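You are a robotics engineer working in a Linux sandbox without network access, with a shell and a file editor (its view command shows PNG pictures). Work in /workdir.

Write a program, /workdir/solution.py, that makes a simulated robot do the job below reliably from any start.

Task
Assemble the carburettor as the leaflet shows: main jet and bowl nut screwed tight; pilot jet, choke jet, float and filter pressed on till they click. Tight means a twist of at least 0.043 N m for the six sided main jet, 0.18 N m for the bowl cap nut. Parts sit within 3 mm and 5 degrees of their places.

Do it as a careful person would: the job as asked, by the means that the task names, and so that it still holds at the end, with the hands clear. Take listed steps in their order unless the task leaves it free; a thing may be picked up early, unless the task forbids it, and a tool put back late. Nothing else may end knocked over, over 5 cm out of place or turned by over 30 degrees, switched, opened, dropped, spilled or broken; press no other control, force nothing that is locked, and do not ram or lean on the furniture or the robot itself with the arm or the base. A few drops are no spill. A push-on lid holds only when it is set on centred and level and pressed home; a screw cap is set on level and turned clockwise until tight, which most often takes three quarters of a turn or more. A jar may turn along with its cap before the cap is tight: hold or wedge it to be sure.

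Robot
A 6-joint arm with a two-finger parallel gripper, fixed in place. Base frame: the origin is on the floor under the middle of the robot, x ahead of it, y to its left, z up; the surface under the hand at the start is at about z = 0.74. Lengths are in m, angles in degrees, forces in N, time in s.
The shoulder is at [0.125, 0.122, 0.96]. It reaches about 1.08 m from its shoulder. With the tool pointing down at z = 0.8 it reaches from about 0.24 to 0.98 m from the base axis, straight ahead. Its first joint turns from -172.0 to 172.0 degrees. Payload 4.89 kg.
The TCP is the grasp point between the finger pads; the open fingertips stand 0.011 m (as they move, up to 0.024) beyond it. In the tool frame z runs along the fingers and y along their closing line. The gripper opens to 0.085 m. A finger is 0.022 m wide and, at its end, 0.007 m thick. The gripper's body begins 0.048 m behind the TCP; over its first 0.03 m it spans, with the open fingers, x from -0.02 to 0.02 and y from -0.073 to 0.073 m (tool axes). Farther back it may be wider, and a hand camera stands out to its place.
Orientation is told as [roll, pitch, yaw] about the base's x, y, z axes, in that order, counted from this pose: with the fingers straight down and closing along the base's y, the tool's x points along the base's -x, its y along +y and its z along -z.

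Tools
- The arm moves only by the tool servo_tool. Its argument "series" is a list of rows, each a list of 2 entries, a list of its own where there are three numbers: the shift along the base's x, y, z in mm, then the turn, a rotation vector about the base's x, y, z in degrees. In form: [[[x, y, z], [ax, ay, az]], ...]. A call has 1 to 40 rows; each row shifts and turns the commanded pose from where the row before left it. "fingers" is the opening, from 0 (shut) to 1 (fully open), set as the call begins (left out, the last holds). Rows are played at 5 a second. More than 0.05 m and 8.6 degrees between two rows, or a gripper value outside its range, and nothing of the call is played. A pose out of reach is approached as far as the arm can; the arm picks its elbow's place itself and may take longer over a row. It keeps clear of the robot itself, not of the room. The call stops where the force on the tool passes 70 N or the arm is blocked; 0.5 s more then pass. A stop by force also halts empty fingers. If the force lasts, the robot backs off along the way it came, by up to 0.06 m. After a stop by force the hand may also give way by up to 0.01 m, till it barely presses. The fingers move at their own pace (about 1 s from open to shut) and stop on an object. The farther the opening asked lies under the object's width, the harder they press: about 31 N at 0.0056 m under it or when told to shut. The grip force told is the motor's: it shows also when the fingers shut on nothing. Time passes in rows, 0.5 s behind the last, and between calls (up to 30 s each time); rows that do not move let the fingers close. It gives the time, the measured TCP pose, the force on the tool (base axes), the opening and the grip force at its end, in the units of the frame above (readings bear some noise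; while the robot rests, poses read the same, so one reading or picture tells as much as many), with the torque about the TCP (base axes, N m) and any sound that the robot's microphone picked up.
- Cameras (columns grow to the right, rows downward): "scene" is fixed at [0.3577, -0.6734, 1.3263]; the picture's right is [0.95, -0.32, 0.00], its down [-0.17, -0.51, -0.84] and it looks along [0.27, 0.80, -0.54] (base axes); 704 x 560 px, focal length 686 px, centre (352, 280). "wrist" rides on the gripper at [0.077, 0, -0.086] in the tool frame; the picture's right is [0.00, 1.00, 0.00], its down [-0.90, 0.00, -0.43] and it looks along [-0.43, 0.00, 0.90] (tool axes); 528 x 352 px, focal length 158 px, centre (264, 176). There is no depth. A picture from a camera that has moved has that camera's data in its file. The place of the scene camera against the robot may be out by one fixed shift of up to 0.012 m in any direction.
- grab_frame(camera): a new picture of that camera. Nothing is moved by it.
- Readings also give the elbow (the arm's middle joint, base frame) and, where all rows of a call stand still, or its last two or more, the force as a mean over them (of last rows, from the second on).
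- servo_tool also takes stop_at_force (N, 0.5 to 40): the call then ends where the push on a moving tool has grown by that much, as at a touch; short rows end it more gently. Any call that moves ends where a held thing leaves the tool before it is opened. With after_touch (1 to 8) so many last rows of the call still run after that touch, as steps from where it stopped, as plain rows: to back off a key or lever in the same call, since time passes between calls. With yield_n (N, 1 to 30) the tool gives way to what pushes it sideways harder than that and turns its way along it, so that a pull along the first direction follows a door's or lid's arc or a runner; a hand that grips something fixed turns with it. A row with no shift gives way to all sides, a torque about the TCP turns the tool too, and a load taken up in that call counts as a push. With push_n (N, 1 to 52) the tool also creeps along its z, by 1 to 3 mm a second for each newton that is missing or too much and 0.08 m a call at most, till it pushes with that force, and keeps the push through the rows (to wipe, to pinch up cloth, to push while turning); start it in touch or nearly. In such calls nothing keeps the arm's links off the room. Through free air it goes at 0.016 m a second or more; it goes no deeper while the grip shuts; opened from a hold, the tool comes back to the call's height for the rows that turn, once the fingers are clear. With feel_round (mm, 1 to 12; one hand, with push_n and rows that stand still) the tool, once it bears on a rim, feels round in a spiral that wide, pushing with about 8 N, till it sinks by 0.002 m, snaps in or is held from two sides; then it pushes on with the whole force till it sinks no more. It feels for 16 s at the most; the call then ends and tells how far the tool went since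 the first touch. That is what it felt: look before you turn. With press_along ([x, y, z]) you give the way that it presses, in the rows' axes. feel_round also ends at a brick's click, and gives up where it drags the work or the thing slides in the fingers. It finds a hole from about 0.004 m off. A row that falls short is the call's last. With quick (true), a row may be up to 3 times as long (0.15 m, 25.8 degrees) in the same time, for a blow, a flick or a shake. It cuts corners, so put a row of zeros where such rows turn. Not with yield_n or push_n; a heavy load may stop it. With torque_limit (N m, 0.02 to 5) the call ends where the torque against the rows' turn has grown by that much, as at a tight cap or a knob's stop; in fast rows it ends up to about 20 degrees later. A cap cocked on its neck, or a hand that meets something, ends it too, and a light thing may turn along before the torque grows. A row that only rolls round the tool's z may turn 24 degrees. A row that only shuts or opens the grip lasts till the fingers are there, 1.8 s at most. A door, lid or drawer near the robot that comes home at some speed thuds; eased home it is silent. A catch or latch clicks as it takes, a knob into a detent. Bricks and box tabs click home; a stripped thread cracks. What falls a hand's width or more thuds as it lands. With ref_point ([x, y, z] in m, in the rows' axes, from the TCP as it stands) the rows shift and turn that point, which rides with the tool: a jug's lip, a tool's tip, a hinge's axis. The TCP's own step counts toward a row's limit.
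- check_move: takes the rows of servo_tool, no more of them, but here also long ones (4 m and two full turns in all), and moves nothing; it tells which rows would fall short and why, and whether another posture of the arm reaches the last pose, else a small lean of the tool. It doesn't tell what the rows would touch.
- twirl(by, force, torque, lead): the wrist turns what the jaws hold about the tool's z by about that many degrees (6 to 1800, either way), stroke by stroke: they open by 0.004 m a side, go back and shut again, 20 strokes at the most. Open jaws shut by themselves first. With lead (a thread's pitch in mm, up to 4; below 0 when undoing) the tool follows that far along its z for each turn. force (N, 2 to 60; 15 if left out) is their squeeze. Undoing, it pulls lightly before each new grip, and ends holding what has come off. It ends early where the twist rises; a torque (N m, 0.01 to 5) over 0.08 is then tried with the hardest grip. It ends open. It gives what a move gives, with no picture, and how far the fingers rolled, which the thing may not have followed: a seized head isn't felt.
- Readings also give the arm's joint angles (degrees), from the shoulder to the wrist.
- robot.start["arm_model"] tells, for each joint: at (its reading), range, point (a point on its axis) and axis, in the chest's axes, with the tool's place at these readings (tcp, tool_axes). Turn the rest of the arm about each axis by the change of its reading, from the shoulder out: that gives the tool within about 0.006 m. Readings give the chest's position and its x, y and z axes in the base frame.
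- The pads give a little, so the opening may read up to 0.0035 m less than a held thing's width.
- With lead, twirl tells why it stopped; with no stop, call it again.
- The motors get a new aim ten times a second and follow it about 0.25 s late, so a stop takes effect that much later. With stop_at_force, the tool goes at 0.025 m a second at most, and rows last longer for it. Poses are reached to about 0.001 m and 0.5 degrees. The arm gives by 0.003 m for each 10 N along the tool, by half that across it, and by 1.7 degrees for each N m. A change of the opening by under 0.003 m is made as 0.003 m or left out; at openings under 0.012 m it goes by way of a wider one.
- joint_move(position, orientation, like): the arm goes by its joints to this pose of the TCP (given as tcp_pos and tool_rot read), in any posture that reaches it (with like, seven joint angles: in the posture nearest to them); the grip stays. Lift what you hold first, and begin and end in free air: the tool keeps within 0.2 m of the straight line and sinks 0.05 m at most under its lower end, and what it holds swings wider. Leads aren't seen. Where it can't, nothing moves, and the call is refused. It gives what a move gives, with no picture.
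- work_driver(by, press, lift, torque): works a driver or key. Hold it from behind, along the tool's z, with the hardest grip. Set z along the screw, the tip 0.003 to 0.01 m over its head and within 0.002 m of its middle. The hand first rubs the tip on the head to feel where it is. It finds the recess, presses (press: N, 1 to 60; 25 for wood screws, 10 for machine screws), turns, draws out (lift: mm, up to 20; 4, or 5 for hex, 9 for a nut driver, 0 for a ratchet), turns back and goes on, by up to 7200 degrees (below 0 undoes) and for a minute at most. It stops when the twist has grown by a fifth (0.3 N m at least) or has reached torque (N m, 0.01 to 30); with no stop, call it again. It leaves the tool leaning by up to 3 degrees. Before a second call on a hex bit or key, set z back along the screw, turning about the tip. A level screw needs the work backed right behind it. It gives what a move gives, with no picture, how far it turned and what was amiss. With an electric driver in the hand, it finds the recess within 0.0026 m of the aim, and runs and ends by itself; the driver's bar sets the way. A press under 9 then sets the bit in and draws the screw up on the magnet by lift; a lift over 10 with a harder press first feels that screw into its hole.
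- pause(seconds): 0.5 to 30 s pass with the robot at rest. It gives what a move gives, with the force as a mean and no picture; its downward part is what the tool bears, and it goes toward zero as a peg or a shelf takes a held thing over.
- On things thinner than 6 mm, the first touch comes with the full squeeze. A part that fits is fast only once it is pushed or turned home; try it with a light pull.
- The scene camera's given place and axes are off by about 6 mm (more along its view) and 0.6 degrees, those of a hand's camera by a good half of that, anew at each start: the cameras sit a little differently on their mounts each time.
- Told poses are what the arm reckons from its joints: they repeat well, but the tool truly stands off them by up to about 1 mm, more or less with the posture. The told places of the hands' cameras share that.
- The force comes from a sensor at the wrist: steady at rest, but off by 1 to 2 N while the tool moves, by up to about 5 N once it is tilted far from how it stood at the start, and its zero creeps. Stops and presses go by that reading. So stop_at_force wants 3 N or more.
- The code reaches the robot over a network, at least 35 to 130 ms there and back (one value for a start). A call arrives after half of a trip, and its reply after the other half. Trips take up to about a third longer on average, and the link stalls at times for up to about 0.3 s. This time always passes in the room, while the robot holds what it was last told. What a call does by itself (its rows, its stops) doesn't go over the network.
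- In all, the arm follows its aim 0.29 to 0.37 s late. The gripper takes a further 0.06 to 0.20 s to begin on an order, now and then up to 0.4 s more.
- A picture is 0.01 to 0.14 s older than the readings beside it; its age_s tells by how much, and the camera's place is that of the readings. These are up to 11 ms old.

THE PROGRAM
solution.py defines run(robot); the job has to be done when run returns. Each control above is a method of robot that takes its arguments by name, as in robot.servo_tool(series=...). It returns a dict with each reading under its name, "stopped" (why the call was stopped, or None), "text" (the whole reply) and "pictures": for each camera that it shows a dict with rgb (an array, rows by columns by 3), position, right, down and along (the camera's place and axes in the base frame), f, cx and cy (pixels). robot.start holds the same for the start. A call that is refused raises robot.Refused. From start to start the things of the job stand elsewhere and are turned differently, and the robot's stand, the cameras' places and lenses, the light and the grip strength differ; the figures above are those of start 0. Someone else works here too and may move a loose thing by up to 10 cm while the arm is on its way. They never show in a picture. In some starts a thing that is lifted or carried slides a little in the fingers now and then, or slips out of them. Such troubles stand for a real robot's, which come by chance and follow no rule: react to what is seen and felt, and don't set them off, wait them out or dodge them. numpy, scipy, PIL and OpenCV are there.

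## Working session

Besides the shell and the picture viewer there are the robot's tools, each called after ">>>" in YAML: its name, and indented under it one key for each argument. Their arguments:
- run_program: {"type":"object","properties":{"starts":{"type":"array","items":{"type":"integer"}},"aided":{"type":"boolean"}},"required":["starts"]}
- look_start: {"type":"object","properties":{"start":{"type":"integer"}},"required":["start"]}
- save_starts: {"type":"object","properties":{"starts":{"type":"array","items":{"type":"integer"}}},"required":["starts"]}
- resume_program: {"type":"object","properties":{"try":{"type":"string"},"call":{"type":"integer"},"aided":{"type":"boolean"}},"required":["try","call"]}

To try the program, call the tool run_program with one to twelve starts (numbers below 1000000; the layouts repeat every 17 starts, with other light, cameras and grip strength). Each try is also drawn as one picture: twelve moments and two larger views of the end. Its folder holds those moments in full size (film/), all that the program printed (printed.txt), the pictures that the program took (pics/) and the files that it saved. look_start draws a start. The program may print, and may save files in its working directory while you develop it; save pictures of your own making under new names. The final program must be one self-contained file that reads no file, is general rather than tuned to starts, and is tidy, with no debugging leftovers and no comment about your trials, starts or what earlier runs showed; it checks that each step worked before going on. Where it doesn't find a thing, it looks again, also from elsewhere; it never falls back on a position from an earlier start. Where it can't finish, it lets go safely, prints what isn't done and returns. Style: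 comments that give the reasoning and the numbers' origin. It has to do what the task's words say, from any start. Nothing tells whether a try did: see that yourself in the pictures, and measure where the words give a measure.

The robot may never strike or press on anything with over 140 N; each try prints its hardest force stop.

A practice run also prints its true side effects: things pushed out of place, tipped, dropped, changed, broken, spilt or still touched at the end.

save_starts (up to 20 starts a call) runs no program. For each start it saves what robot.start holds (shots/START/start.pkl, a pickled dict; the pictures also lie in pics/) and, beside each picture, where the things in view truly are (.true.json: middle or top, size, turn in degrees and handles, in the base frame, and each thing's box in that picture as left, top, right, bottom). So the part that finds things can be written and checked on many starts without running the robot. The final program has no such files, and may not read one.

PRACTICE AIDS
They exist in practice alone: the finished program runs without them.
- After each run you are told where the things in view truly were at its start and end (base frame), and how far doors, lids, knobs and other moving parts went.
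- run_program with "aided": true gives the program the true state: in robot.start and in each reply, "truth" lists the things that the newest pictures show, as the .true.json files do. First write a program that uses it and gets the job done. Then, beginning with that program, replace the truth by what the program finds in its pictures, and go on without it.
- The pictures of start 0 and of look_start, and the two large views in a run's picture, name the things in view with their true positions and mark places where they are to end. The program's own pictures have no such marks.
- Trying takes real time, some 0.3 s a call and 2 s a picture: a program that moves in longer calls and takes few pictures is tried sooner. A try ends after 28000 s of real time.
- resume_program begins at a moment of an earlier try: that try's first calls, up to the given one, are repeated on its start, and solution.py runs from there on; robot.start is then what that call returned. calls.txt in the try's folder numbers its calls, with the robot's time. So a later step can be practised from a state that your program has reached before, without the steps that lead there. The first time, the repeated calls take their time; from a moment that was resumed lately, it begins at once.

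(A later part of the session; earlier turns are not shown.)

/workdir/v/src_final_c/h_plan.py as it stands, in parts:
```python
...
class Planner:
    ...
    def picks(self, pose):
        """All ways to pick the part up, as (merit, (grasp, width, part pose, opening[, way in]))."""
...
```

```bash
cd /workdir && cat src/h_plan.py
```

```text
# ---------------------------------------------------------------------------
# How each part is held and where it goes.
# ---------------------------------------------------------------------------

def grasps(width, z, x=0.0, tilt=0.0, along=0.0, spin=0.0):
    """A grasp with the camera on either side, as (tool pose in the part's frame, width).

    The fingers close along the part's y, after a spin about its axis. They come from its top,
    or tilted from there toward its x. The point `along` mm from the middle of the pads' tip
    edge is at (x, z) of the part.
    """
    G = turn(z=spin) @ shift(x, 0, z) @ turn(y=tilt) @ shift(-along, 0, fingertip(width)) @ DOWN
    return [(G, width), (G @ turn(z=180), width)]


def lying_grasps(width, z, depth):
    """Grasps of a lying part round the point z of its axis, reaching `depth` below the axis.

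    They take it in the corner of the pads, with the hand tilted, so that the same tilt the
    other way stands it upright.
    """
    found = []
    for tilt in (45, 38, 52, 32, 62):
        slope = np.tan(np.radians(tilt))
        found += grasps(width, z + np.clip(depth * (slope - 1 / slope) / 2, -4, 4), -depth, tilt, -11)
    return found


def flat_grasps(width, spin=0):
    """Grasps of a thin, flat part by its edge.

    The pads' tips are bevelled by 2 mm, so upright they have to reach under the part. Where it lies
    flat on something, only their corners get hold of it.
    """
    return (grasps(width, -3, spin=spin) + grasps(width, 0, tilt=45, along=11, spin=spin)
            + grasps(width, 0, tilt=32, along=11, spin=spin))


def pinches(name, pose):
    """Grasps from all sides that only serve to lay a part elsewhere, as (drawback, grasp, width).

    Pinched askew or off its middle, the part turns in the fingers: that is the drawback.
    """
    shape = SHAPES[name]
    skin, middle = apply(pose, np.vstack([SKINS[name], shape.points])), apply(pose, shape.middle)
    low, height = skin[:, 2].min(), np.ptp(skin[:, 2])
    lying = abs(pose[2, 2]) < 0.5
    axis = heading(pose[:3, 2] if lying else pose[:3, 0])
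    square = 90 if lying else min(SAME_AFTER.get(name, 15), 90)
    for yaw in range(0, 360, 15):
        frame = shift(*middle[:2], low + 0.3 + 0.2 * max(height - 10, 0)) @ turn(z=axis + yaw)
        reach = apply(inv(frame), skin)[:, 0].max()
        askew = abs(wrap(yaw - 90, square)) / 45 + 0.3 * (lying and abs(wrap(yaw, 180)) > 45)
        for tilt, step in product((0, -25, 25, -45, 45), np.linspace(-1, 1, 7)):
            # The pads' lowest point, which is a corner if they are tilted, moves along the part.
            along = step * (min(reach, 11) if tilt else 0.5 * reach + 7)
            tips = frame @ shift(along) @ turn(y=tilt) @ shift(-11 * np.sign(tilt))
            x, y, z = apply(inv(tips), skin).T
            covered, firm = y[(np.abs(x) < 11) & (z > 0)], (np.abs(x) < 9.5) & (z > 2.5)
            # The flat of the pads has to meet the part before their bevel does, and the palm must clear it.
            if firm.any() and np.ptp(y[firm]) > max(np.ptp(covered) - 0.3, 0.6 * np.ptp(y)) and z.max() < 58:
                width = np.ptp(covered)
                off = norm(apply(inv(tips), middle)[::2] - (x[firm].mean(), z[firm].mean())) / shape.radius
                if width < FULL_OPENING - 10:
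                    G = inv(pose) @ tips @ shift(y=covered.min() + width / 2) @ grasps(width, 0)[0][0]
                    yield askew + off + 0.02 * abs(along) + 0.01 * abs(tilt), G, width


class Fit(NamedTuple):
    """A part's place in the body's frame and how to get it there. Heights count from the seat."""
    seat: np.ndarray  # its pose when it's home
    turn: int         # the step in which it may be turned about its axis there (360: one way only)
    entry: float      # from this height on it can touch the body
    inside: float     # at this height it's surely past the rim
    release: float    # the hand takes it at least this deep
    push: float       # the force that takes it past the rim (N)
    grasps: list


# The heights follow from the sizes of the parts and their sockets. Loose fits are offered with the least
# push that the sensor can tell; close ones with enough to make their chamfers centre them.
FITS = {
    'choke jet': Fit(shift(-21, -13, 84.5), 15, 8.5, 4.8, 3.2, 10, lying_grasps(9.8, 15, 4.4) + grasps(9.8, 11)),
    'pilot jet': Fit(shift(-21, 13, 84.5), 15, 8.2, 4.8, 3.2, 10, lying_grasps(7.8, 15, 3.4) + grasps(7.8, 11)),
    # The fingers' backs meet the forks before the needle is down: least so with the hand leant toward the tower.
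    'needle': Fit(shift(16, 0, 83.3), 15, 8.7, 6.2, 3.2, 3.5, grasps(5, 10.5, 0, 16, 8.5) + lying_grasps(5, 12.5, 2.1)),
    'tube': Fit(shift(0, 0, 92.4), 15, 25.6, 14, 10, 8, grasps(11, 23.5) + lying_grasps(11, 29, 5)),
    'main jet': Fit(shift(0, 0, 120.1), 15, 4.7, 4.2, 2.6, 5, lying_grasps(10.3, 9.5, 4) + grasps(9, 5, spin=90)),
    'float': Fit(shift(6.9, 0, 88.2) @ turn(z=-90), 360, 6, 2.4, 0, 6, grasps(46, 4, 1, spin=90)),
    'gasket': Fit(shift(0, 0, 80) @ turn(z=90), 180, 4, 3.2, 1, 3, flat_grasps(68) + flat_grasps(60.2, 90)),
    'bowl': Fit(shift(0, 0, 81.5) @ turn(z=90), 180, 52, 7, 0, 8,
                grasps(58.2, 12, spin=90) + grasps(66.4, 12) + grasps(58.2, 20, spin=90) + grasps(66.4, 20)),
    'washer': Fit(shift(0, 0, 112.5), 15, 21, 4.9, 3.2, 3.5, flat_grasps(24.2)),
    'nut': Fit(shift(0, 0, 114), 15, 19, 13, 0, 6, grasps(22, 6, spin=90) + grasps(22, 12, spin=90)
               + grasps(25.4, 17, -9, 45, -11)),
    'filter': Fit(shift(26.1, -50.5, 73.8), 15, 11.7, 5, 0, 10, lying_grasps(22, 29, 9.5) + grasps(22, 25)),
}
# Width across the flats, height of the fingertips over the part's lower end, how much higher it stands
# when it's put on, the squeeze (N), the twist (N m: 1.4 times the least that is asked) and the pitch.
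THREADS = {'main jet': (9, 6.3, 2.4, 20, 0.06, 0.8), 'nut': (22, 6, 3.8, 25, 0.25, 1.0)}


@cache
def turns(step):
    """All turns about z in steps of this angle."""
    return [turn(z=angle) for angle in range(0, 360, step)]


def usable(T, slant=0.2):
    """The fingers close about level, and the hand leans less than the 63 degrees at which it meets the table."""
    return abs(T[2, 1]) < slant and -T[2, 2] > 0.45


def rollovers(name, pose):
    """How often the part has to be rolled onto another side before one of its own grasps takes it to its seat."""
    return int(pose[2, 2] < -0.8) + int(pose[2, 2] < 0.5 and name in ('needle', 'float', 'bowl'))


def can_lay(name, rest, G, width):
    """Whether a hand that holds the part so can lay it in this way on a bare table."""
    pad = box(*hand_boxes(width)[0, :6])
    return any(usable(T) and apply(T, pad)[:, 2].min() > -0.8
               for T in (rest @ S @ G for S in turns(SAME_AFTER.get(name, 15))))


def room_to_grasp(room, T, width, floor, spares=(10, 6), wanted=0.5, aside=(0, 0)):
    """The room on the way down to a part, and the opening that gives it."""
    best = -np.inf, None
    for spare in spares:
        # The gap between the fingers and the part counts as room too.
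        least = min(room.from_above(T, (width, width + spare), wanted, floor, aside), spare / 2 - 0.5)
        if least > best[0]:
            best = least, width + spare
        if least > 2.5:
            break
    return best


def ways_to_pick(name, pose, G, width, room):
    """[(room, part pose, opening), ...] for a grasp, the best first. The poses differ by the part's symmetry."""
    ways = []
    for P in (pose @ S for S in turns(SAME_AFTER.get(name, 15))):
        # A part that isn't round has to be taken as it leans.
        if usable(P @ G, 0.45 if name in SAME_AFTER else 0.2):
            least, opening = room_to_grasp(room, P @ G, width, underside(name, pose))
            # Of equal ones, that with the last joint nearest to the middle of its range is best.
            ways.append((least - 0.003 * abs(room.arm.posture(P @ G)[1]), P, opening))
    return sorted(ways, key=lambda way: -way[0])


def ways_to_fit(name, body, G, width, room):
    """[(room, seat pose, height over the seat at which to let go), ...] for a grasp, the best first."""
    fit, ways = FITS[name], []
    for S in (body @ fit.seat @ S for S in turns(fit.turn)):
        T = S @ G
        if usable(T):
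            for height in sorted({0, fit.release / 2, fit.release}):
                least = min(room.from_above(raised(T, height), (width, width + 5), -1), 4)
                ways.append((least - 0.004 * abs(room.arm.posture(T)[1]) - 0.3 * height / fit.inside, S, height))
                if least > 1.5 or least < -8:
                    break
    return sorted(ways, key=lambda way: -way[0])


NUDGE = 9.0  # mm from the tower to where a part on the deck can be pinched


class Planner:
    """Chooses among a part's grasps by the room that the hand has where it lies and at its seat."""

    EASY = 1.0   # mm of room that are worth no detour

    def __init__(self, name, body, room):
        self.name, self.body, self.room = name, body, room
        self.fittings = {}

    def picks(self, pose):
        """All ways to pick the part up, as (merit, (grasp, width, part pose, opening[, way in]))."""
        name = self.name
        for G, width in FITS[name].grasps:
            for least, P, opening in ways_to_pick(name, pose, G, width, self.room)[:1]:
                if least > 0:
                    yield min(least, 2.5), (G, width, P, opening)
        for drawback, G, width in pinches(name, pose) if name not in SET_OUT_AT else ():
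            # Under the body's overhang, the fingers come in from outside, in the plane of their pads.
            out, side = (pose - self.body)[:3, 3], np.cross((pose @ G)[:3, 1], (0, 0, 1))[:2]
            for reach in (0, 30) if norm(out[:2]) < 90 and out[2] < 40 else (0,):
                aside = reach * np.sign(side @ out[:2]) * side
                least, opening = room_to_grasp(self.room, pose @ G, width, underside(name, pose),
                                               (10, 6, 4), -0.5, aside)
                if least > -0.5:
                    yield min(least, 2.6) - drawback - 0.01 * reach, (G, width, pose, opening, aside)

    def moves(self, pose):
        """[(pick, way of resting), ...] to lay the part anew, those that leave the least to do first."""
        name, rests = self.name, RESTS[self.name]
        # A small part on its head is leant over by 60 degrees: let go, it topples.
        if pose[2, 2] < -0.8 and name not in ('float', 'bowl'):
            rests = rests + [(resting(name, x=120), 360), (resting(name, y=-120), 360)]
        moves = [(merit - 5 * rollovers(name, rest[0]), pick, rest) for merit, pick in self.picks(pose)
                 for rest in rests if can_lay(name, rest[0], *pick[:2])]
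        return [move[1:] for move in sorted(moves, key=lambda move: -move[0])]

    def nudge(self, pose):
        """(tool pose, shift) by which one finger of the open hand pushes the part out into the open, or None."""
        skin = apply(pose, SKINS[self.name])
        low, clutter = skin[:, 2].min(), np.vstack(self.room.clouds)
        clutter = cKDTree(clutter[clutter[:, 2] > low + 2])
        # The six ways in which it comes most freely off what stands round it.
        ways = [(sum(min(clutter.query(skin + s * way)[0].min(), 3) for s in (0.15, 0.3, 0.5, 1)), way)
                for way in (NUDGE * S[:3, 0] for S in turns(15))]

        def landing(tip):
            """How high the fingertip stands when its pad or the backing (on its +y side) bears on the part."""
            x, y, z = apply(inv(tip), skin).T
            return max(z[(np.abs(x) < 11) & (np.abs(y) < 3)].max(initial=0.7),
                       z[(np.abs(x) < 7.5) & (np.abs(y - 6) < 4)].max(initial=0) - 6)

        # The finger comes down behind the part, and has to catch it in the first half of its way.
        pushes = []
        for gap, way in sorted(ways, key=lambda f: -f[0])[:6]:
            middle = shift(*skin.mean(0)[:2], low) @ turn(z=heading(way))
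            backs = np.arange(0, SHAPES[self.name].radius + 12, 1.5)
            for back, side, S in product(backs, range(-12, 13, 6), turns(30)):
                tip = middle @ shift(-back, side) @ S
                height = landing(tip)
                bite = landing(shift(*0.4 * way) @ tip) - height
                if bite > 0.7:
                    pushes.append((gap + min(bite, 3) - 0.1 * abs(side), raised(tip, height), way))
        for _, tip, way in sorted(pushes, key=lambda push: -push[0]):
            for G, width in grasps(FULL_OPENING, 0):
                T = tip @ shift(y=-width / 2 - 3.2) @ G
                if all(self.room.from_above(shift(*s * way) @ T, width, -0.5, low) > -0.5 for s in (0, 0.3, 0.6)):
                    return T, way
        return None

    def direct(self, pose):
        """(room, grasp's number, pick, seat, height to let go) for the best way from the pose to the seat, or None."""
        plans = []
        for k, (G, width) in enumerate(FITS[self.name].grasps):
            picks = ways_to_pick(self.name, pose, G, width, self.room)
            if picks and picks[0][0] > 0:
                if k not in self.fittings:
                    self.fittings[k] = ways_to_fit(self.name, self.body, G, width, self.room)
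                for room, seat, height in self.fittings[k][:1]:
                    # At the seat all is known to half a millimetre, and a graze only ends the push early.
                    if room > -1.5:
                        plans.append((min(picks[0][0], room + 3), k, (G, width, *picks[0][1:]), seat, height))
            if plans and plans[-1][0] > 1.9:
                break
        return max(plans, key=lambda plan: plan[0] - 0.05 * plan[1], default=None)

    def eases(self, place, wanted):
        """Whether the part can go on from this place: to its seat with the wanted room, or else rolled over again."""
        left = rollovers(self.name, place)
        if left:
            return not wanted and any(rollovers(self.name, rest[0]) < left for _, rest in self.moves(place)[:1])
        # It won't lie there just as planned.
        nearly = (shift(*place[:3, 3] + (d, d, 0)) @ turn(z=2 * d) @ shift(*-place[:3, 3]) @ place for d in (0, -3, 3))
        return all((self.direct(T) or [0])[0] > wanted for T in nearly)
```

```bash
cd /workdir && grep -n -B3 -A4 '^PARTS' solution.py; ls runs/074_start1022/film runs/074_start1022/pics | head -40; cat dev/mont.py
```

```text
901-# ---------------------------------------------------------------------------
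902-
903-# In the leaflet's order.
904:PARTS = ('choke jet', 'pilot jet', 'needle', 'tube', 'main jet', 'float', 'gasket', 'bowl', 'washer', 'nut', 'filter')
905-
906-
907-def underside(name, pose):
908-    return apply(pose, SHAPES[name].corners)[:, 2].min()
runs/074_start1022/film:
00_0s.png
01_77s.png
02_117s.png
03_192s.png
04_271s.png
05_462s.png
06_731s.png
07_1235s.png
08_1507s.png
09_1914s.png
10_2239s.png
11_2672s.png

runs/074_start1022/pics:
000_scene.json
000_scene.png
000_wrist.json
000_wrist.png
003_wrist.json
003_wrist.png
005_wrist.json
005_wrist.png
008_wrist.json
008_wrist.png
010_wrist.json
010_wrist.png
013_wrist.json
013_wrist.png
015_wrist.json
015_wrist.png
018_wrist.json
018_wrist.png
021_wrist.json
021_wrist.png
023_wrist.json
023_wrist.png
025_wrist.json
025_wrist.png
028_wrist.json
import sys, cv2, numpy as np
def mont(ims, cols, out):
    h=max(i.shape[0] for i in ims); w=max(i.shape[1] for i in ims)
    rows=(len(ims)+cols-1)//cols
    M=np.zeros((rows*h,cols*w,3),np.uint8)
    for k,i in enumerate(ims):
        M[k//cols*h:k//cols*h+i.shape[0],k%cols*w:k%cols*w+i.shape[1]]=i
    cv2.imwrite(out,M)
if __name__=='__main__':
    # out cols scale crop(x0,y0,x1,y1|-) files
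    out,cols,sc,crop=sys.argv[1],int(sys.argv[2]),float(sys.argv[3]),sys.argv[4]
    ims=[]
    for f in sys.argv[5:]:
        i=cv2.imread(f)
        if crop!='-':
            x0,y0,x1,y1=map(int,crop.split(',')); i=i[y0:y1,x0:x1]
        i=cv2.resize(i,None,fx=sc,fy=sc,interpolation=cv2.INTER_CUBIC if sc>1 else cv2.INTER_AREA)
        cv2.putText(i,f.split('/')[-1][:-4],(2,12),0,0.45,(0,255,255),1)
        ims.append(i)
    mont(ims,cols,out)
```

```bash
cd /workdir && python3 -c "
import cv2;print(cv2.imread('runs/074_start1022/film/03_192s.png').shape)" && python3 dev/mont.py /tmp/m1.png 4 2.2 260,200,400,350 runs/074_start1022/film/*.png && python3 dev/mont.py /tmp/m2.png 4 1.5 160,60,380,280 runs/074_start1022/pics/{183,185,188,199,383,385,387,389,391,393,395,409,411,413,422,454}_wrist.png
```

```text
(400, 640, 3)
```

View /tmp/m1.png

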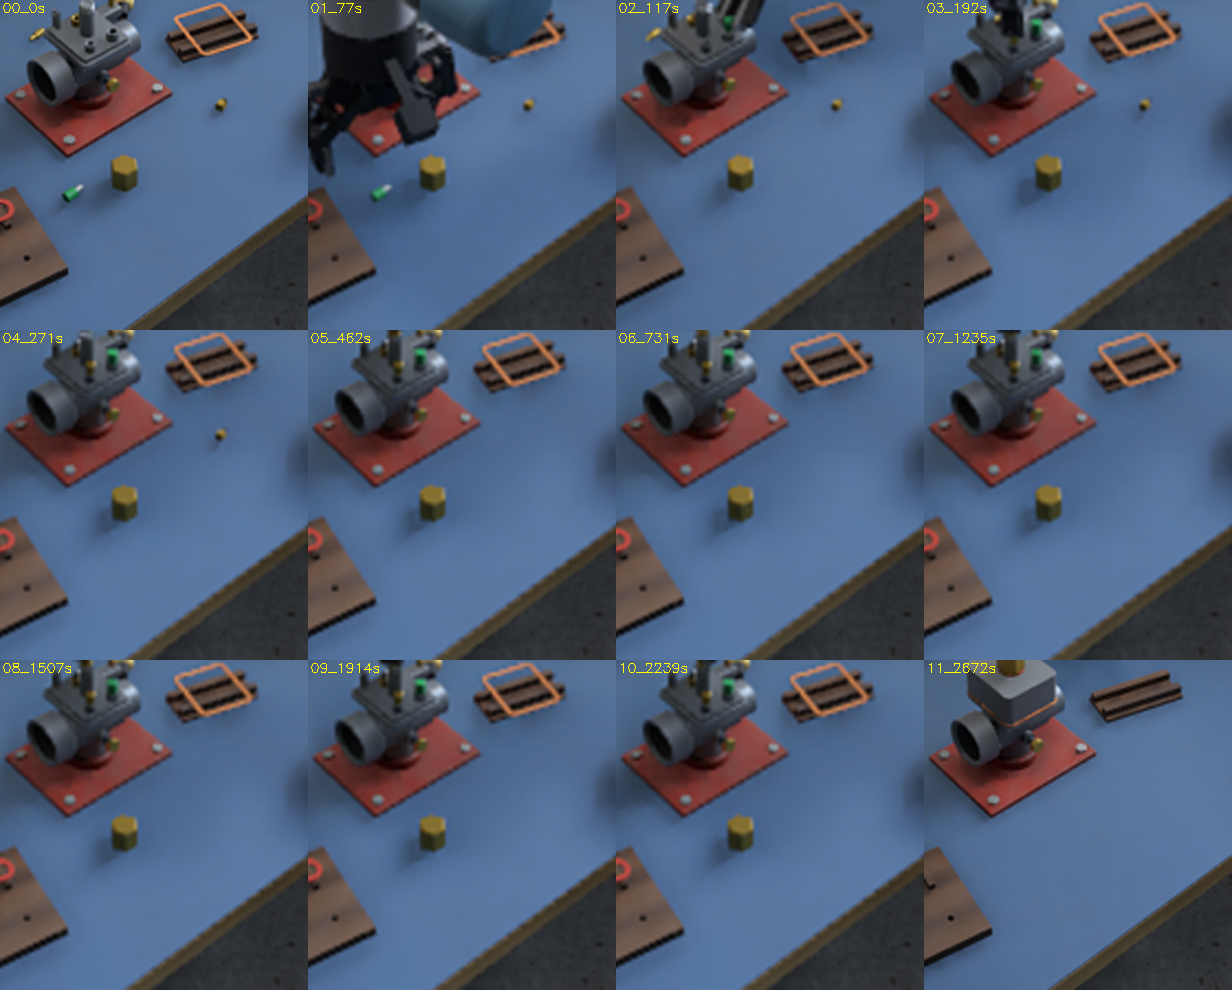

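View /tmp/m2.png

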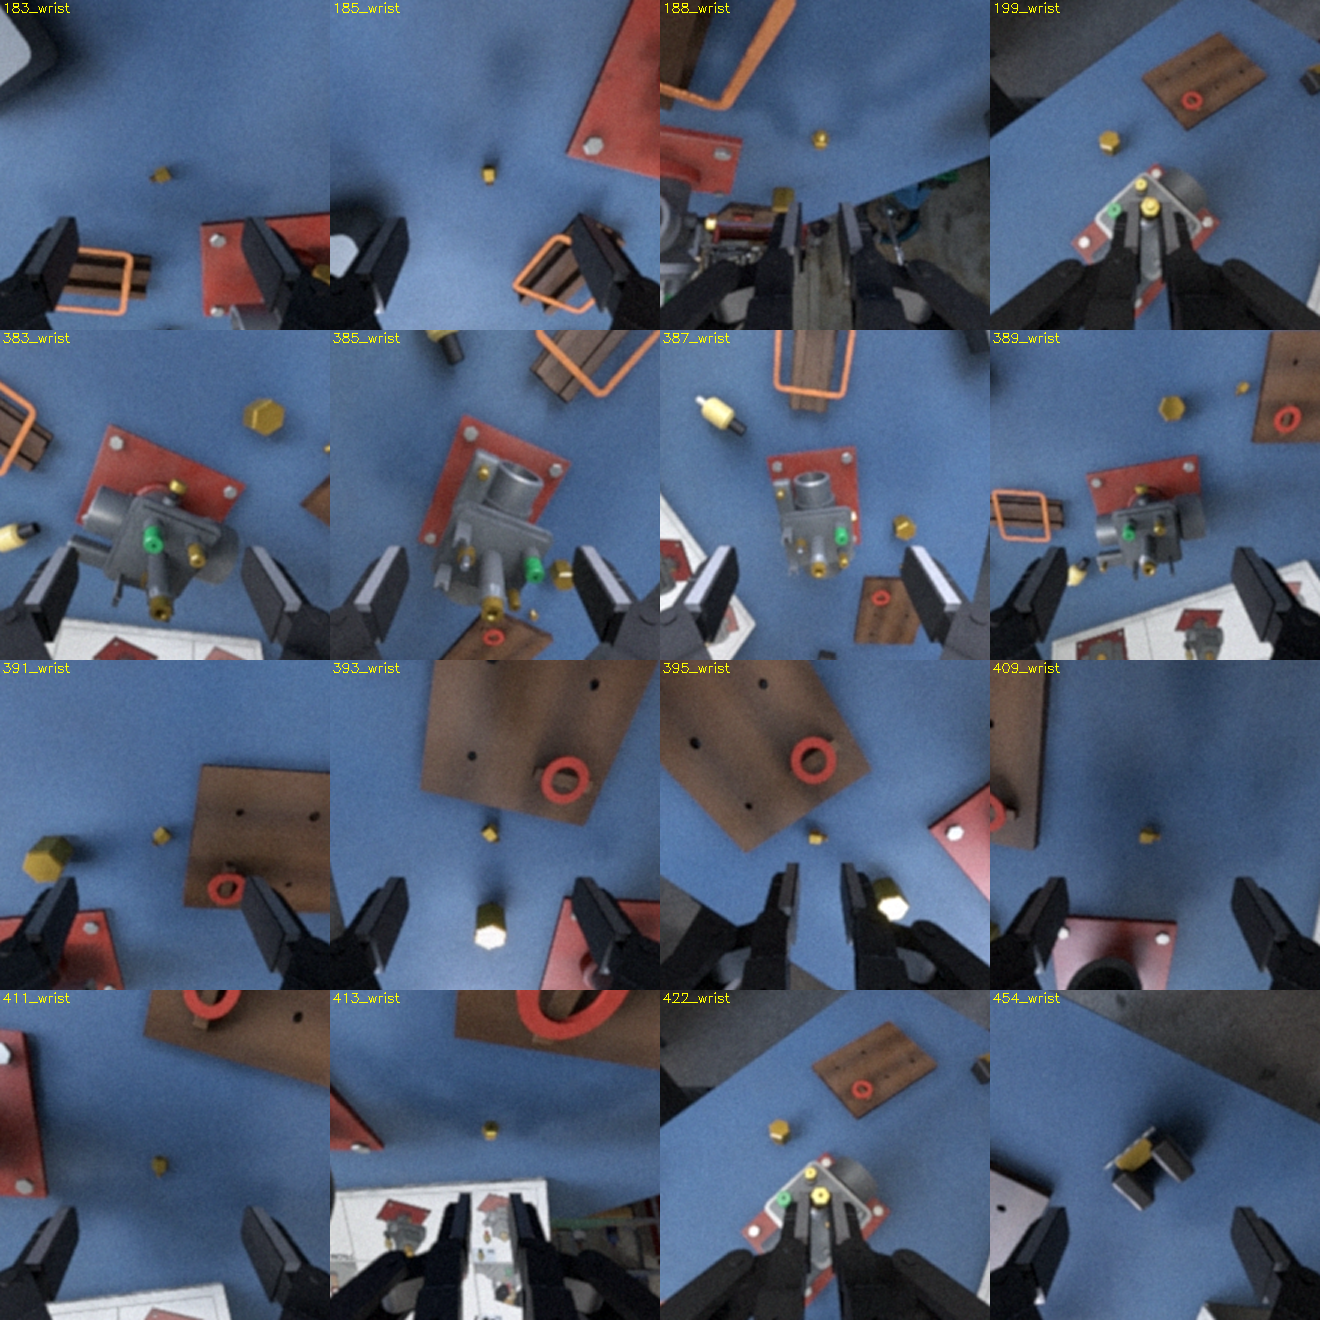

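```bash
cd /workdir && for r in 048 052 053 054 056 057 061 063 064 073 074; do echo "== $r ($(ls -d runs/${r}_* | wc -l))"; cat runs/${r}_*/printed.txt | grep -v assembled | sort | uniq -c | sort -rn | head -14 | awk '{$1=$1};1' | tr '\n' ';' ; echo; done; grep -n -A32 '^def right_way_up' src/f_find.py
```

```text
== 048 (12)
12 main jet: there is no free way for the hand;2 needle: it slipped out of the fingers;2 main jet: it was not found on the bench;2 main jet: it is not felt in its place;2 float: it slipped out of the fingers;2 Not fitted: main jet, float, gasket, bowl, washer, nut, filter;1 tube: it slipped out of the fingers;1 pilot jet: it slipped out of the fingers;1 nut: it slipped out of the fingers;1 main jet: it slipped out of the fingers;1 choke jet: it slipped out of the fingers;1 bowl: it slipped out of the fingers;
== 052 (12)
8 main jet: the hand met something on its way;4 main jet: the fingers met something above it;2 gasket: it was not found on the bench;2 gasket: it lies askew;1 nut: the fingers did not close on it;1 gasket: the fingers did not close on it;1 gasket: it slipped out of the fingers;1 choke jet: it was moved;1 bowl: it slipped out of the fingers;1 Not fitted: main jet, float, gasket, bowl, washer, nut, filter;1 Not fitted: gasket, bowl, washer, nut, filter;
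== 053 (6)
2 nut: it slipped out of the fingers;1 needle: the hand has no room to take it;1 main jet: the fingers met something above it;1 filter: it slipped out of the fingers;
== 054 (12)
12 bowl: it lies askew;5 washer: it slipped out of the fingers;1 washer: the fingers did not close on it;1 float: it slipped out of the fingers;1 filter: it does not go into its place;1 bowl: it slipped out of the fingers;1 Not fitted: bowl, washer, nut, filter;
== 056 (12)
2 tube: it is not felt in its place;2 nut: it slipped out of the fingers;1 washer: it slipped out of the fingers;1 tube: it slipped out of the fingers;1 needle: it was not found on the bench;1 needle: it slipped out of the fingers;1 float: it did not click;1 filter: the fingers did not close on it;1 choke jet: the fingers did not close on it;1 bowl: it slipped out of the fingers;
== 057 (12)
3 gasket: it was not found on the bench;2 gasket: it is not seen in its place;1 washer: it slipped out of the fingers;1 nut: it slipped out of the fingers;1 gasket: the fingers did not close on it;1 gasket: it lies askew;1 choke jet: it slipped out of the fingers;1 bowl: it was moved;1 bowl: it does not go into its place;1 Not fitted: gasket, bowl, washer, nut, filter;
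== 061 (12)
2 needle: it was not found on the bench;2 needle: it slipped out of the fingers;2 gasket: the fingers did not close on it;2 gasket: it lies askew;2 filter: it slipped out of the fingers;1 washer: it slipped out of the fingers;1 pilot jet: it slipped out of the fingers;1 needle: the hand has no room to take it;1 needle: the fingers did not close on it;1 filter: it is not felt in its place;1 choke jet: it slipped out of the fingers;1 Not fitted: needle, tube, main jet, float, gasket, bowl, washer, nut, filter;
== 063 (12)
2 washer: the fingers did not close on it;2 washer: it slipped out of the fingers;1 tube: it slipped out of the fingers;1 tube: it is not felt in its place;1 bowl: it slipped out of the fingers;1 bowl: it lies askew;
== 064 (12)
1 washer: it slipped out of the fingers;1 needle: it slipped out of the fingers;
== 073 (12)
6 needle: the fingers met something above it;2 nut: it slipped out of the fingers;2 needle: it was moved;1 washer: it does not go into its place;1 nut: it does not go into its place;1 needle: the hand has no room to take it;1 needle: the fingers did not close on it;1 needle: it slipped out of the fingers;1 needle: it is not felt in its place;1 float: it slipped out of the fingers;1 filter: it does not go into its place;1 bowl: it slipped out of the fingers;1 Not fitted: needle, tube, main jet, float, gasket, bowl, washer, nut, filter;
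== 074 (12)
9 main jet: it does not come tight;5 needle: it slipped out of the fingers;3 bowl: it slipped out of the fingers;1 main jet: the hand met something on its way;1 main jet: it is not felt in its place;1 bowl: the hand has no room to take it;
266:def right_way_up(views, name, pose, others):
267-    """The pose of a bowl or float that lies flat, turned over if a closer look says so."""
268-    if name not in ('bowl', 'float') or abs(pose[2, 2]) < 0.8:
269-        return pose
270-    turned = pose @ shift(z=2 * SHAPES[name].middle[2]) @ turn(y=180)
271-    up, down = (pose, turned) if pose[2, 2] > 0 else (turned, pose)
272-    upright = bowl_is_upright(views, up) if name == 'bowl' else float_is_upright(views, up, others)
273-    return up if upright else down
274-
275-
276-def needle_lean(view, seat):
277-    """How far the needle's top stands off the middle of its seat, along x and y, by a picture from above.
278-
279-    The seat's rim is a brass ring from radius 3.3 to 5 mm. The top, 7 mm higher, hides a piece of it as it leans.
280-    """
281-    r, g, b = view.rgb.astype(np.float32).transpose(2, 0, 1)
282-    rim, plane = seat[:3, 3] + (0, 0, 8.7), np.mgrid[-7:7.1:0.25, -7:7.1:0.25].reshape(2, -1).T
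283-    pixels = view.pixels(apply(inv(view.pose), rim + np.pad(plane, ((0, 0), (0, 1))))).astype(np.float32)
284-    warm = cv2.remap((r - b) / (r + g + b + 20), pixels[None], None, cv2.INTER_LINEAR)[0]
285-    shifts, eye = plane[norm(plane) < 2.6], view.eye - rim
286-
287-    def band(middle, inner, outer):
288-        return (norm(plane - middle) >= inner) & (norm(plane - middle) < outer)
289-
290-    middle = max(shifts / 2, key=lambda m: warm[band(m, 4, 5)].mean() - warm[band(m, 5, 6)].mean())
291-    ring = band(middle, 3.4, 4.8)
292-    steel = (np.median(warm[ring]) + np.median(warm[band(middle, 5.5, 6.5)])) / 2 - warm
293-    scale = eye[2] / (eye[2] - 7)
294-    return max(shifts, key=lambda top: steel[ring & band(eye[:2] + scale * (middle + top - eye[:2]), 0, 2.5 * scale)]
295-               .sum() - 0.001 * norm(top))
296-
297-
298-def find_leaflets(views, body):
```

```bash
cd /workdir && for d in runs/07[0-3]_*; do n=$(grep -c 'SLIP' $d/log.txt 2>/dev/null); [ "${n:-0}" -gt 0 ] && { echo "== $d"; grep -B3 'SLIP' $d/log.txt | grep -v TROUBLE | cut -c1-140; }; done 2>/dev/null | head -90
```

```text
== runs/071_start187
  97 p18 at part <-0.3,-0.5,0.3|0.3,0.2,-0.3> None
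  98 p18 grip needle 4.80 30.40
 100 p19 SLIP needle <-80.4,-131.6,35.9|-0.3,-0.1,149.0> TRUE -4.4,-6.2,-40.8 tilt 90
== runs/073_start205
 340 p36 grip needle 4.80 25.40
 342 p37 lifted TRUE 0.2,0.4,-0.4 tilt 4
 345 p38 SLIP needle <17.5,3.0,122.1|0.3,0.0,-179.4> TRUE 26.5,-4.4,-121.3 tilt 90
== runs/073_start212
 644 p60 grip bowl 58.10 33.40
 646 p61 lifted TRUE -0.1,-0.1,-0.5 tilt 0
 649 p62 SLIP bowl <114.5,-175.5,113.8|0.1,0.1,-83.8> TRUE 166.0,-67.3,-113.8 tilt 180
== runs/073_start213
 478 p44 grip float 46.10 27.90
 480 p45 lifted TRUE 0.9,-0.1,0.2 tilt 0
 483 p46 SLIP float <-28.4,265.1,39.7|0.3,0.1,11.0> TRUE -30.8,27.5,-40.0 tilt 0
--
 732 p77 at part <0.4,-0.2,0.1|-0.3,-0.0,0.0> None
 733 p77 grip nut 22.00 27.60
 735 p78 SLIP nut <-165.3,-95.9,40.8|-0.1,-0.0,-146.9> TRUE 2.2,-1.2,-41.3 tilt 90
--
 798 p87 grip nut 25.20 27.70
 800 p88 lifted TRUE 0.1,0.1,-0.1 tilt 90
 803 p89 SLIP nut <-86.4,-194.8,149.2|1.9,-74.0,-3.6> TRUE -109.8,69.6,-141.4 tilt 90
```

```bash
cd /workdir && grep -n "'needle': Fit" v/src_ctx10_start/h_plan.py; cat > dev/t90.py <<'EOF'
import glob, re, collections, numpy as np
sl=collections.defaultdict(list); n=collections.Counter(); slips=collections.Counter(); picks=collections.Counter()
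for f in sorted(glob.glob('runs/0[4-7][0-9]_*/log.txt')):
    r=int(f[5:8])
    if r not in (42,48,52,53,54,56,57,63,64,71,72,73): continue
    for l in open(f):
        m=re.search(r'hover (.*?) body <.*?> TRUE (\S+),(\S+),(\S+) tilt (\d+)',l)
        if m:
            k=m[1]+(' new' if r>70 and m[1]=='needle' else '')
            n[k]+=1
            v=np.array([float(m[i]) for i in (2,3,4)])
            if abs(v[2])>1.5: sl[k].append((round(v[2],1),int(m[5])))
        m=re.search(r'SLIP (.*?) <',l)
        if m: slips[m[1]+(' new' if r>70 and m[1]=='needle' else '')]+=1
        m=re.search(r' grip (.*?) \d',l)
        if m: picks[m[1]+(' new' if r>70 and m[1]=='needle' else '')]+=1
for k in n: print(k,n[k],'picks',picks[k],'slips',slips[k],sl[k])
EOF
python3 dev/t90.py; for s in 1017 1023 1025; do echo == $s; cat runs/074_start$s/printed.txt; ls runs/074_start$s/pics | grep png | sed 's/_wrist.png//' | tr '\n' ' ' | cut -c 60-400; echo; done
```

```text
87:    'needle': Fit(shift(16, 0, 83.3), 15, 8.7, 6.2, 4.7, 3.5,
choke jet 72 picks 137 slips 3 [(np.float64(-1.6), 1), (np.float64(2.4), 1)]
pilot jet 72 picks 138 slips 1 []
needle 60 picks 113 slips 6 [(np.float64(-2.5), 1)]
tube 72 picks 112 slips 3 []
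main jet 71 picks 146 slips 1 [(np.float64(-1.7), 4)]
float 72 picks 129 slips 4 [(np.float64(-4.4), 5), (np.float64(-1.8), 3), (np.float64(-2.6), 3), (np.float64(-1.7), 0)]
gasket 71 picks 107 slips 1 []
bowl 83 picks 128 slips 6 [(np.float64(-3.8), 0), (np.float64(-3.7), 0), (np.float64(-5.6), 0), (np.float64(-6.1), 0)]
washer 70 picks 114 slips 10 [(np.float64(1.6), 0), (np.float64(-1.7), 1), (np.float64(-2.5), 1)]
nut 70 picks 115 slips 8 [(np.float64(-1.6), 0), (np.float64(-3.6), 0), (np.float64(-1.6), 0), (np.float64(-2.2), 0), (np.float64(-4.1), 0), (np.float64(-2.4), 1)]
filter 71 picks 144 slips 1 [(np.float64(-2.1), 0), (np.float64(1.6), 0)]
needle new 20 picks 29 slips 2 []
== 1017
needle: it slipped out of the fingers
bowl: it slipped out of the fingers
bowl: the hand has no room to take it
bowl: it slipped out of the fingers
bowl: it slipped out of the fingers
The carburettor is assembled.
29 031 034 036 038 041 043 047 059 077 080 083 091 110 112 115 124 126 129 131 134 147 149 152 161 176 178 180 183 191 211 213 215 223 253 255 257 267 275 278 280 303 311 313 315 317 319 330 332 334 336 339 354 356 361 379 381 384 397 399 402 417 419 422 437 439 441 443 445 447 451 466 468 471 481 483 485 487 489 500 502 504 506 508 524 52

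== 1023
needle: it slipped out of the fingers
The carburettor is assembled.
28 031 034 036 038 041 043 047 060 080 083 085 096 112 114 117 126 128 131 133 136 145 161 163 166 168 178 198 200 205 219 221 224 233 263 265 267 277 287 289 291 316 323 325 327 330 332 340 351 353 355 357 360 371 379 381 383 385 387 398 419 421 423 435 437 440 448 

== 1025
needle: it slipped out of the fingers
needle: it slipped out of the fingers
needle: it slipped out of the fingers
The carburettor is assembled.
28 030 032 035 037 040 042 045 055 073 076 079 090 112 115 117 127 130 133 135 138 152 154 157 159 161 175 177 180 182 185 199 201 203 206 208 211 213 229 231 233 241 259 261 263 265 276 294 296 299 313 316 318 327 359 361 364 372 380 382 384 409 416 418 421 423 425 434 442 444 447 449 451 463 470 472 474 476 479 488 509 511 513 523 
```

```bash
cd /workdir && sed -n 1,265p src/f_find.py
```

```text
# ---------------------------------------------------------------------------
# Finding things.
# ---------------------------------------------------------------------------

# In the leaflet's order.
PARTS = ('choke jet', 'pilot jet', 'needle', 'tube', 'main jet', 'float', 'gasket', 'bowl', 'washer', 'nut', 'filter')


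def underside(name, pose):
    return apply(pose, SHAPES[name].corners)[:, 2].min()


def resting(name, x=0.0, y=0.0):
    """The thing turned about x and y, with its middle over the origin and its lowest point at z = 0."""
    T = turn(x=x, y=y)
    return shift(*-apply(T, SHAPES[name].middle)[:2], -underside(name, T)) @ T


# The ways that a thing can rest, the usual one first: (turn about x, turn about y, the yaw after
# which it looks the same again, 0 for a round thing). A lying part has its x up.
LYING, UPRIGHT, ON_HEAD = (0, -90, 360), (0, 0, 0), (180, 0, 0)
RESTS = {name: [(resting(name, x, y), period) for x, y, period in ways] for name, ways in {
    'body': [(0, 0, 360)], 'jet block': [(0, 0, 180)], 'ribbed board': [(0, 0, 180)], 'peg block': [(0, 0, 90)],
    'fuse block': [(0, 0, 180)], 'gasket': [(0, 0, 180)], 'washer': [UPRIGHT],
    'choke jet': [LYING, UPRIGHT, ON_HEAD], 'pilot jet': [LYING, UPRIGHT, ON_HEAD],
    'main jet': [LYING, (0, 0, 60), (180, 0, 60)], 'filter': [LYING, UPRIGHT],
    'needle': [UPRIGHT, LYING, ON_HEAD], 'tube': [UPRIGHT, (0, -85.4, 360), ON_HEAD],
    'float': [(0, 0, 360), (90, 0, 360), (180, 0, 360), (0, 90, 360), (0, -90, 360)],
    'bowl': [(0, 0, 180), (90, 0, 360), (0, 90, 360), (180, 0, 180)],
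    'nut': [(0, 0, 60), LYING, (180, 0, 60)]}.items()}

# The steps in which a part that isn't round looks the same when turned about its axis.
SAME_AFTER = {'main jet': 60, 'nut': 60, 'float': 360, 'gasket': 180, 'bowl': 180}

# The colour that gives a thing away, the radius of that blot, and its height over the table.
BLOTS = {'body': ('red', 55, 6), 'jet block': ('wood', 55, 10), 'ribbed board': ('wood', 30, 10),
         'peg block': ('wood', 25, 10), 'fuse block': ('pine', 55, 16), 'choke jet': ('green', 6, 5),
         'pilot jet': ('brass', 6, 4), 'main jet': ('brass', 6, 5), 'filter': ('cream', 13, 11),
         'needle': ('steel', 3, 13), 'tube': ('brass', 8, 16), 'float': ('black', 20, 10),
         'gasket': ('orange', 45, 15), 'bowl': ('grey', 32, 20), 'washer': ('red', 14, 18), 'nut': ('brass', 13, 12)}

# The two thin parts are set out on ribs of this height, so that the fingers can reach under them.
SET_OUT_AT = {'gasket': [14], 'washer': [17]}


def inside(outline, points):
    """How far the points lie within an outline that is given by its half planes."""
    return -(points[:, :2] @ outline[:, :2].T + outline[:, 2]).max(1)


def plan_of(views, colour, points, others, bench=None, on_boards=False):
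    """How much of a colour the views show at these points. Where they disagree, it counts less."""
    values, weights = [], []
    for view in views:
        weight = view.lookup(unclaimed(view, colour, others, on_boards), points) / view.grain(points) ** 2
        value = view.lookup(view.colours[colour], points) / 255
        if bench is not None:
            table, outline = bench
            behind = view.eye + (points - view.eye) * (view.eye[2] - table) / (view.eye[2] - points[:, 2:])
            weight *= inside(outline, behind) > 5
        values.append(value)
        weights.append(weight)
    values, weights = np.array(values), np.array(weights)
    share = weights / np.maximum(weights.sum(0), 1e-9)
    mean = (share * values).sum(0)
    doubt = np.sqrt((share * (values - mean) ** 2).sum(0))
    return np.maximum(mean - 0.4 * doubt, 0) * (1 - 0.5 * share.max(0) ** 3)


def find_bench(views, body):
    """The bench's height and the half planes of its outline.

    That is the rectangle round the largest blue area, along the axes of the body, which is bolted on squarely.
    """
    x, y = np.mgrid[-400:400:4, -600:600:4]
    points = apply(body, np.c_[x.ravel(), y.ravel(), np.zeros(x.size)])
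    blue = plan_of(views, 'blue', points, [(SHAPES['body'], body)]).reshape(x.shape) > 0.45
    labels, _ = ndimage.label(ndimage.binary_opening(blue, iterations=2))
    largest = labels == 1 + np.bincount(labels.ravel())[1:].argmax()
    corners = apply(body, box(x[largest].min(), x[largest].max(), y[largest].min(), y[largest].max(), 0, 0))
    return body[2, 3], ConvexHull(corners[:, :2]).equations


def blots(views, name, centre, reach, others, bench, count, fallen):
    """The places within reach of the centre (which lies on the table) where the thing's colour stands out."""
    if not views:
        return []
    colour, radius, height = BLOTS[name]
    # A fallen part lies low, on the table or on a board.
    height = min(height, 8) if fallen else height
    step = max(radius / 4, 1.5)
    n = int(reach / step) + 8
    grid = np.dstack([*np.mgrid[-n:n + 1, -n:n + 1] * step, np.full((2 * n + 1,) * 2, height)])
    points = centre + grid.reshape(-1, 3)
    wanted = norm(grid[..., :2]).ravel() < reach + 2 * radius
    if bench is not None:
        wanted &= inside(bench[1], points) > 0
    for shape, pose in others:
        if shape is SHAPES['leaflet']:
            x, y, _ = apply(inv(pose), points).T
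            wanted &= (x < -4) | (np.abs(y) > 225)
    plan = np.zeros(grid.shape[:2])
    plan.flat[wanted] = plan_of(views, colour, points[wanted], others, bench, fallen)
    # A blot of the thing's size stands out from a surround three times as wide.
    size = radius / step
    merit = cv2.GaussianBlur(plan, (0, 0), 0.55 * size) - cv2.GaussianBlur(plan, (0, 0), 1.5 * size)
    if bench is None:
        # The floor and the furniture have all kinds of colours, but no bench round them.
        blue = plan_of(views, 'bench', points, others).reshape(plan.shape)
        merit *= ramp(cv2.GaussianBlur(blue, (0, 0), 1.5 * size), 0.03, 0.2)
    peaks = (merit == ndimage.maximum_filter(merit, int(3 * size) + 1)) & (norm(grid[..., :2]) < reach)
    if colour == 'steel':
        # Any edge looks like a streak of steel, but it runs on to both sides, farther than the needle is long.
        wide, ends = ndimage.maximum_filter(merit, 3), np.round(rod(10.5 / step, 0, 0, sides=36)[:18, :2]).astype(int)
        merit -= np.max([np.roll(wide, d, (0, 1)) + np.roll(wide, -d, (0, 1)) for d in ends], 0).clip(0) / 2
    merit *= peaks
    order = np.argsort(-merit.ravel())[:count]
    return list(points[order[merit.flat[order] > max(0.004, 0.15 * merit.max())]])


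def best_views(views, point, radius, others, count=4):
    """The views that show a thing of this radius at this point, the sharpest and most whole first."""
    rim = point + rod(radius + 3, 0, 0, sides=8)[:8]

    def blur(view):
        shown = (view.lookup(view.open, rim) > 0) & ~hidden(rim, view.eye, others)
        return view.grain(point) / (0.05 + shown.mean() ** 2)

    views = [view for view in views if view.sees(point) and not hidden(point[None], view.eye, others)[0]]
    return sorted(views, key=blur)[:count]


def levels(name, point, table, others, margin):
    """The heights on which a thing within a margin of this point may rest: the table, the red
    plate, boards and their ribs."""
    tops = [(table, -np.inf)]
    for shape, pose in others if name in PARTS else ():
        local = apply(inv(pose), point)[:2]
        for colour, corners in shape.solids if shape is not SHAPES['washer'] else ():
            beyond = np.maximum(corners.min(0)[:2] - local, local - corners.max(0)[:2]).max()
            if colour in ('red', 'wood') and beyond < margin:
                tops.append((table + corners[:, 2].max(), beyond))
    lowest = max(top for top, beyond in tops if beyond < -margin)
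    # The gasket and the washer are set out on ribs, which may not be known yet.
    return {top for top, _ in tops if top >= lowest} | {table + h for h in SET_OUT_AT.get(name, ())}


def resting_near(views, name, point, level, rests, others):
    """The poses in which the thing best fits the pictures, resting on a level near this point."""
    shape = SHAPES[name]
    for rest, period in rests if views else ():
        poses = [shift(*point[:2], level) @ turn(z=yaw) @ rest for yaw in np.arange(0, max(period, 1), 15)]
        patches = [Patch(view, shape, poses[0], 0.8 * shape.radius, others) for view in views[:2]]
        matches = [max((p.match(pose) for p in patches), key=lambda m: m[0] * m[1]) for pose in poses]
        scores = np.array([score * shown for score, shown, _ in matches])
        # The outline tells a hexagon's yaw badly, so its edges are tried from every start.
        peak = (scores >= np.roll(scores, 1)) & (scores >= np.roll(scores, -1)) | (period == 60)
        slack = round(np.clip(0.2 * shape.radius / views[0].grain(point), 2, 6))
        for k in np.argsort(-scores * peak)[:min(peak.sum(), 3)]:
            yield refine(views, shape, matches[k][2], (4, 4, 0, 0, 0, 10), (slack, 2, 1, 0), others)


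def find(views, name, centre, reach, others=(), bench=None, count=6, fallen=False):
    """Candidates for a thing, [(likeness, pose), ...], the likeliest first.

    One that has `fallen` may rest in any way and on anything; otherwise it is as things are set out.
    """
    shape, table, found = SHAPES[name], centre[2], []
    places = blots(views, name, centre, reach, others, bench, count, False)
    if fallen:
        places += [blot for blot in blots(views, name, centre, reach, others, bench, count, True)
                   if all(norm(blot - place) > 0.5 * shape.radius for place in places)]
    for blot in places:
        for level in levels(name, blot, table, others, 0.4 * shape.radius + 5):
            near = best_views(views, np.r_[blot[:2], max(blot[2], level + 4)], shape.radius, others)
            for pose in resting_near(near, name, blot, level, RESTS[name][:None if fallen else 1], others):
                if level in levels(name, apply(pose, shape.middle), table, others, 0.3 * shape.radius + 1):
                    found.append((likeness(near, shape, pose, others) or 0.0, pose))
    return sorted(found, key=lambda f: -f[0])


def misfit(name, pose, table, others):
    """By how much a part would float or stick in something. It may be 1.5 mm: a board that it fell on
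    may have been jolted."""
    skin = apply(pose, np.vstack([SKINS[name], SHAPES[name].centres]))
    gap = min(other.distances(apply(inv(T), skin)).min() for other, T in others)
    return max(abs(gap) - 1.5, 0) + 2 * max(table - 1.5 - skin[:, 2].min(), 0)


def find_on_body(views, name, body, others):
    """Candidates for a part that has fallen on the body. No colour stands out there, so all places are tried."""
    shape, found = SHAPES[name], []
    steps = np.linspace(-22, 22, int(44 / shape.radius) + 1) if shape.radius < 30 else [0]
    # It rests on the top of the bowl, or else the deck. What is too large for that lies
    # across the sockets or the tower.
    covered = PARTS.index(name) > PARTS.index('bowl')
    for x, y, z in product(steps, steps, [112.5] if covered else [84] if shape.radius < 20 else [84, 96, 108]):
        point = apply(body, (x, y, z + 4))
        near = best_views(views, point, shape.radius, others)
        for pose in resting_near(near, name, point, body[2, 3] + z, RESTS[name], others):
            if misfit(name, pose, body[2, 3], others) < (0.01 if shape.radius < 20 else 6):
                found.append((likeness(views, shape, pose, others) or 0.0, pose))
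    return sorted(found, key=lambda f: -f[0])[:30]


def polish(views, name, pose, others):
    """Tries the fit from a few other yaws: a frame's inner and outer edges can trap it."""
    shape = SHAPES[name]
    found = [(likeness(views, shape, pose, others) or 0.0, pose)]
    middle = apply(pose, shape.middle)
    for yaw in (-9, -6, -3, 0, 3, 6, 9) if name in SAME_AFTER or abs(pose[2, 2]) < 0.5 else ():
        start = shift(*middle) @ turn(z=yaw) @ shift(*-middle) @ pose
        start = Patch(views[0], shape, start, 6, others).match(start)[2]
        start = refine(views, shape, start, (3, 3, 0, 0, 0, 4), (2, 1, 0, 0), others)
        found.append((likeness(views, shape, start, others) or 0.0, start))
    return max(found, key=lambda f: f[0])


def leaning(views, name, starts, table, others):
    """The best fit with the height and lean set free, as (likeness, pose): a fallen part may lean on something.

    The fit is nudged every way from each start, and then twice more from the best two.
    """
    shape, found = SHAPES[name], [(0.0, starts[0])]
    nudges = ([(turn(*14 * turn(z=angle)[:3, 0]), 0.15 * shape.radius) for angle in range(0, 360, 60)]
              + [(turn(z=angle), 0) for angle in (-20, 20)] + [(np.eye(4), height) for height in (0, -4, 4)])
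    for _ in range(3):
        for start in starts:
            middle = apply(start, shape.middle)
            ray = views[0].eye - middle
            for nudge, height in nudges:
                pose = shift(*middle + ray * height / ray[2]) @ nudge @ shift(*-middle) @ start
                pose = refine(views, shape, pose, (4, 4, 4, 12, 12, 8), (4, 3, 2, 1, 0), others)
                score = likeness(views, shape, pose, others) or 0.0
                found.append((score - 0.02 * misfit(name, pose, table, others), pose))
        found.sort(key=lambda f: -f[0])
        starts = [pose for _, pose in found[:2]]
    return found[0]


def bowl_is_upright(views, pose):
    """The bowl has the same outline either way up. Open side up, it's darker inside than at its rim."""
    sides = np.array([(s, t) for s in (-1, 1) for t in np.linspace(-0.7, 0.7, 8)])
    sides = np.vstack([sides, sides[:, ::-1]])
    rim, within = (apply(pose, np.c_[sides * (29.1 - d, 33.2 - d), np.full(len(sides), 31)]) for d in (1.4, 6))
    rim, within = (np.hstack([view.lookup(view.rgb.sum(2), points) for view in views]) for points in (rim, within))
    shown = (rim > 0) & (within > 0)
    log('  rim', np.median(within[shown] / rim[shown]))  # DEV
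    return not shown.any() or np.median(within[shown] / rim[shown]) > 0.85


def float_is_upright(views, pose, others):
    """Only its hinge tells: it stands 2.9 mm over the middle of the lobes, or as much under it.

    The fit of its height comes out about 1 mm low.
    """
    lobes, hinge = Shape(float_solids()[:2]), Shape(float_solids()[2:])
    midway = pose @ shift(z=-2.9)
    seen = refine(views, hinge, midway, (2, 2, 5, 0, 0, 2), (3, 2, 1, 0), others + [(lobes, pose)])
    log('  hinge', seen[2, 3] - midway[2, 3])  # DEV
    return seen[2, 3] - midway[2, 3] > -1.2
```

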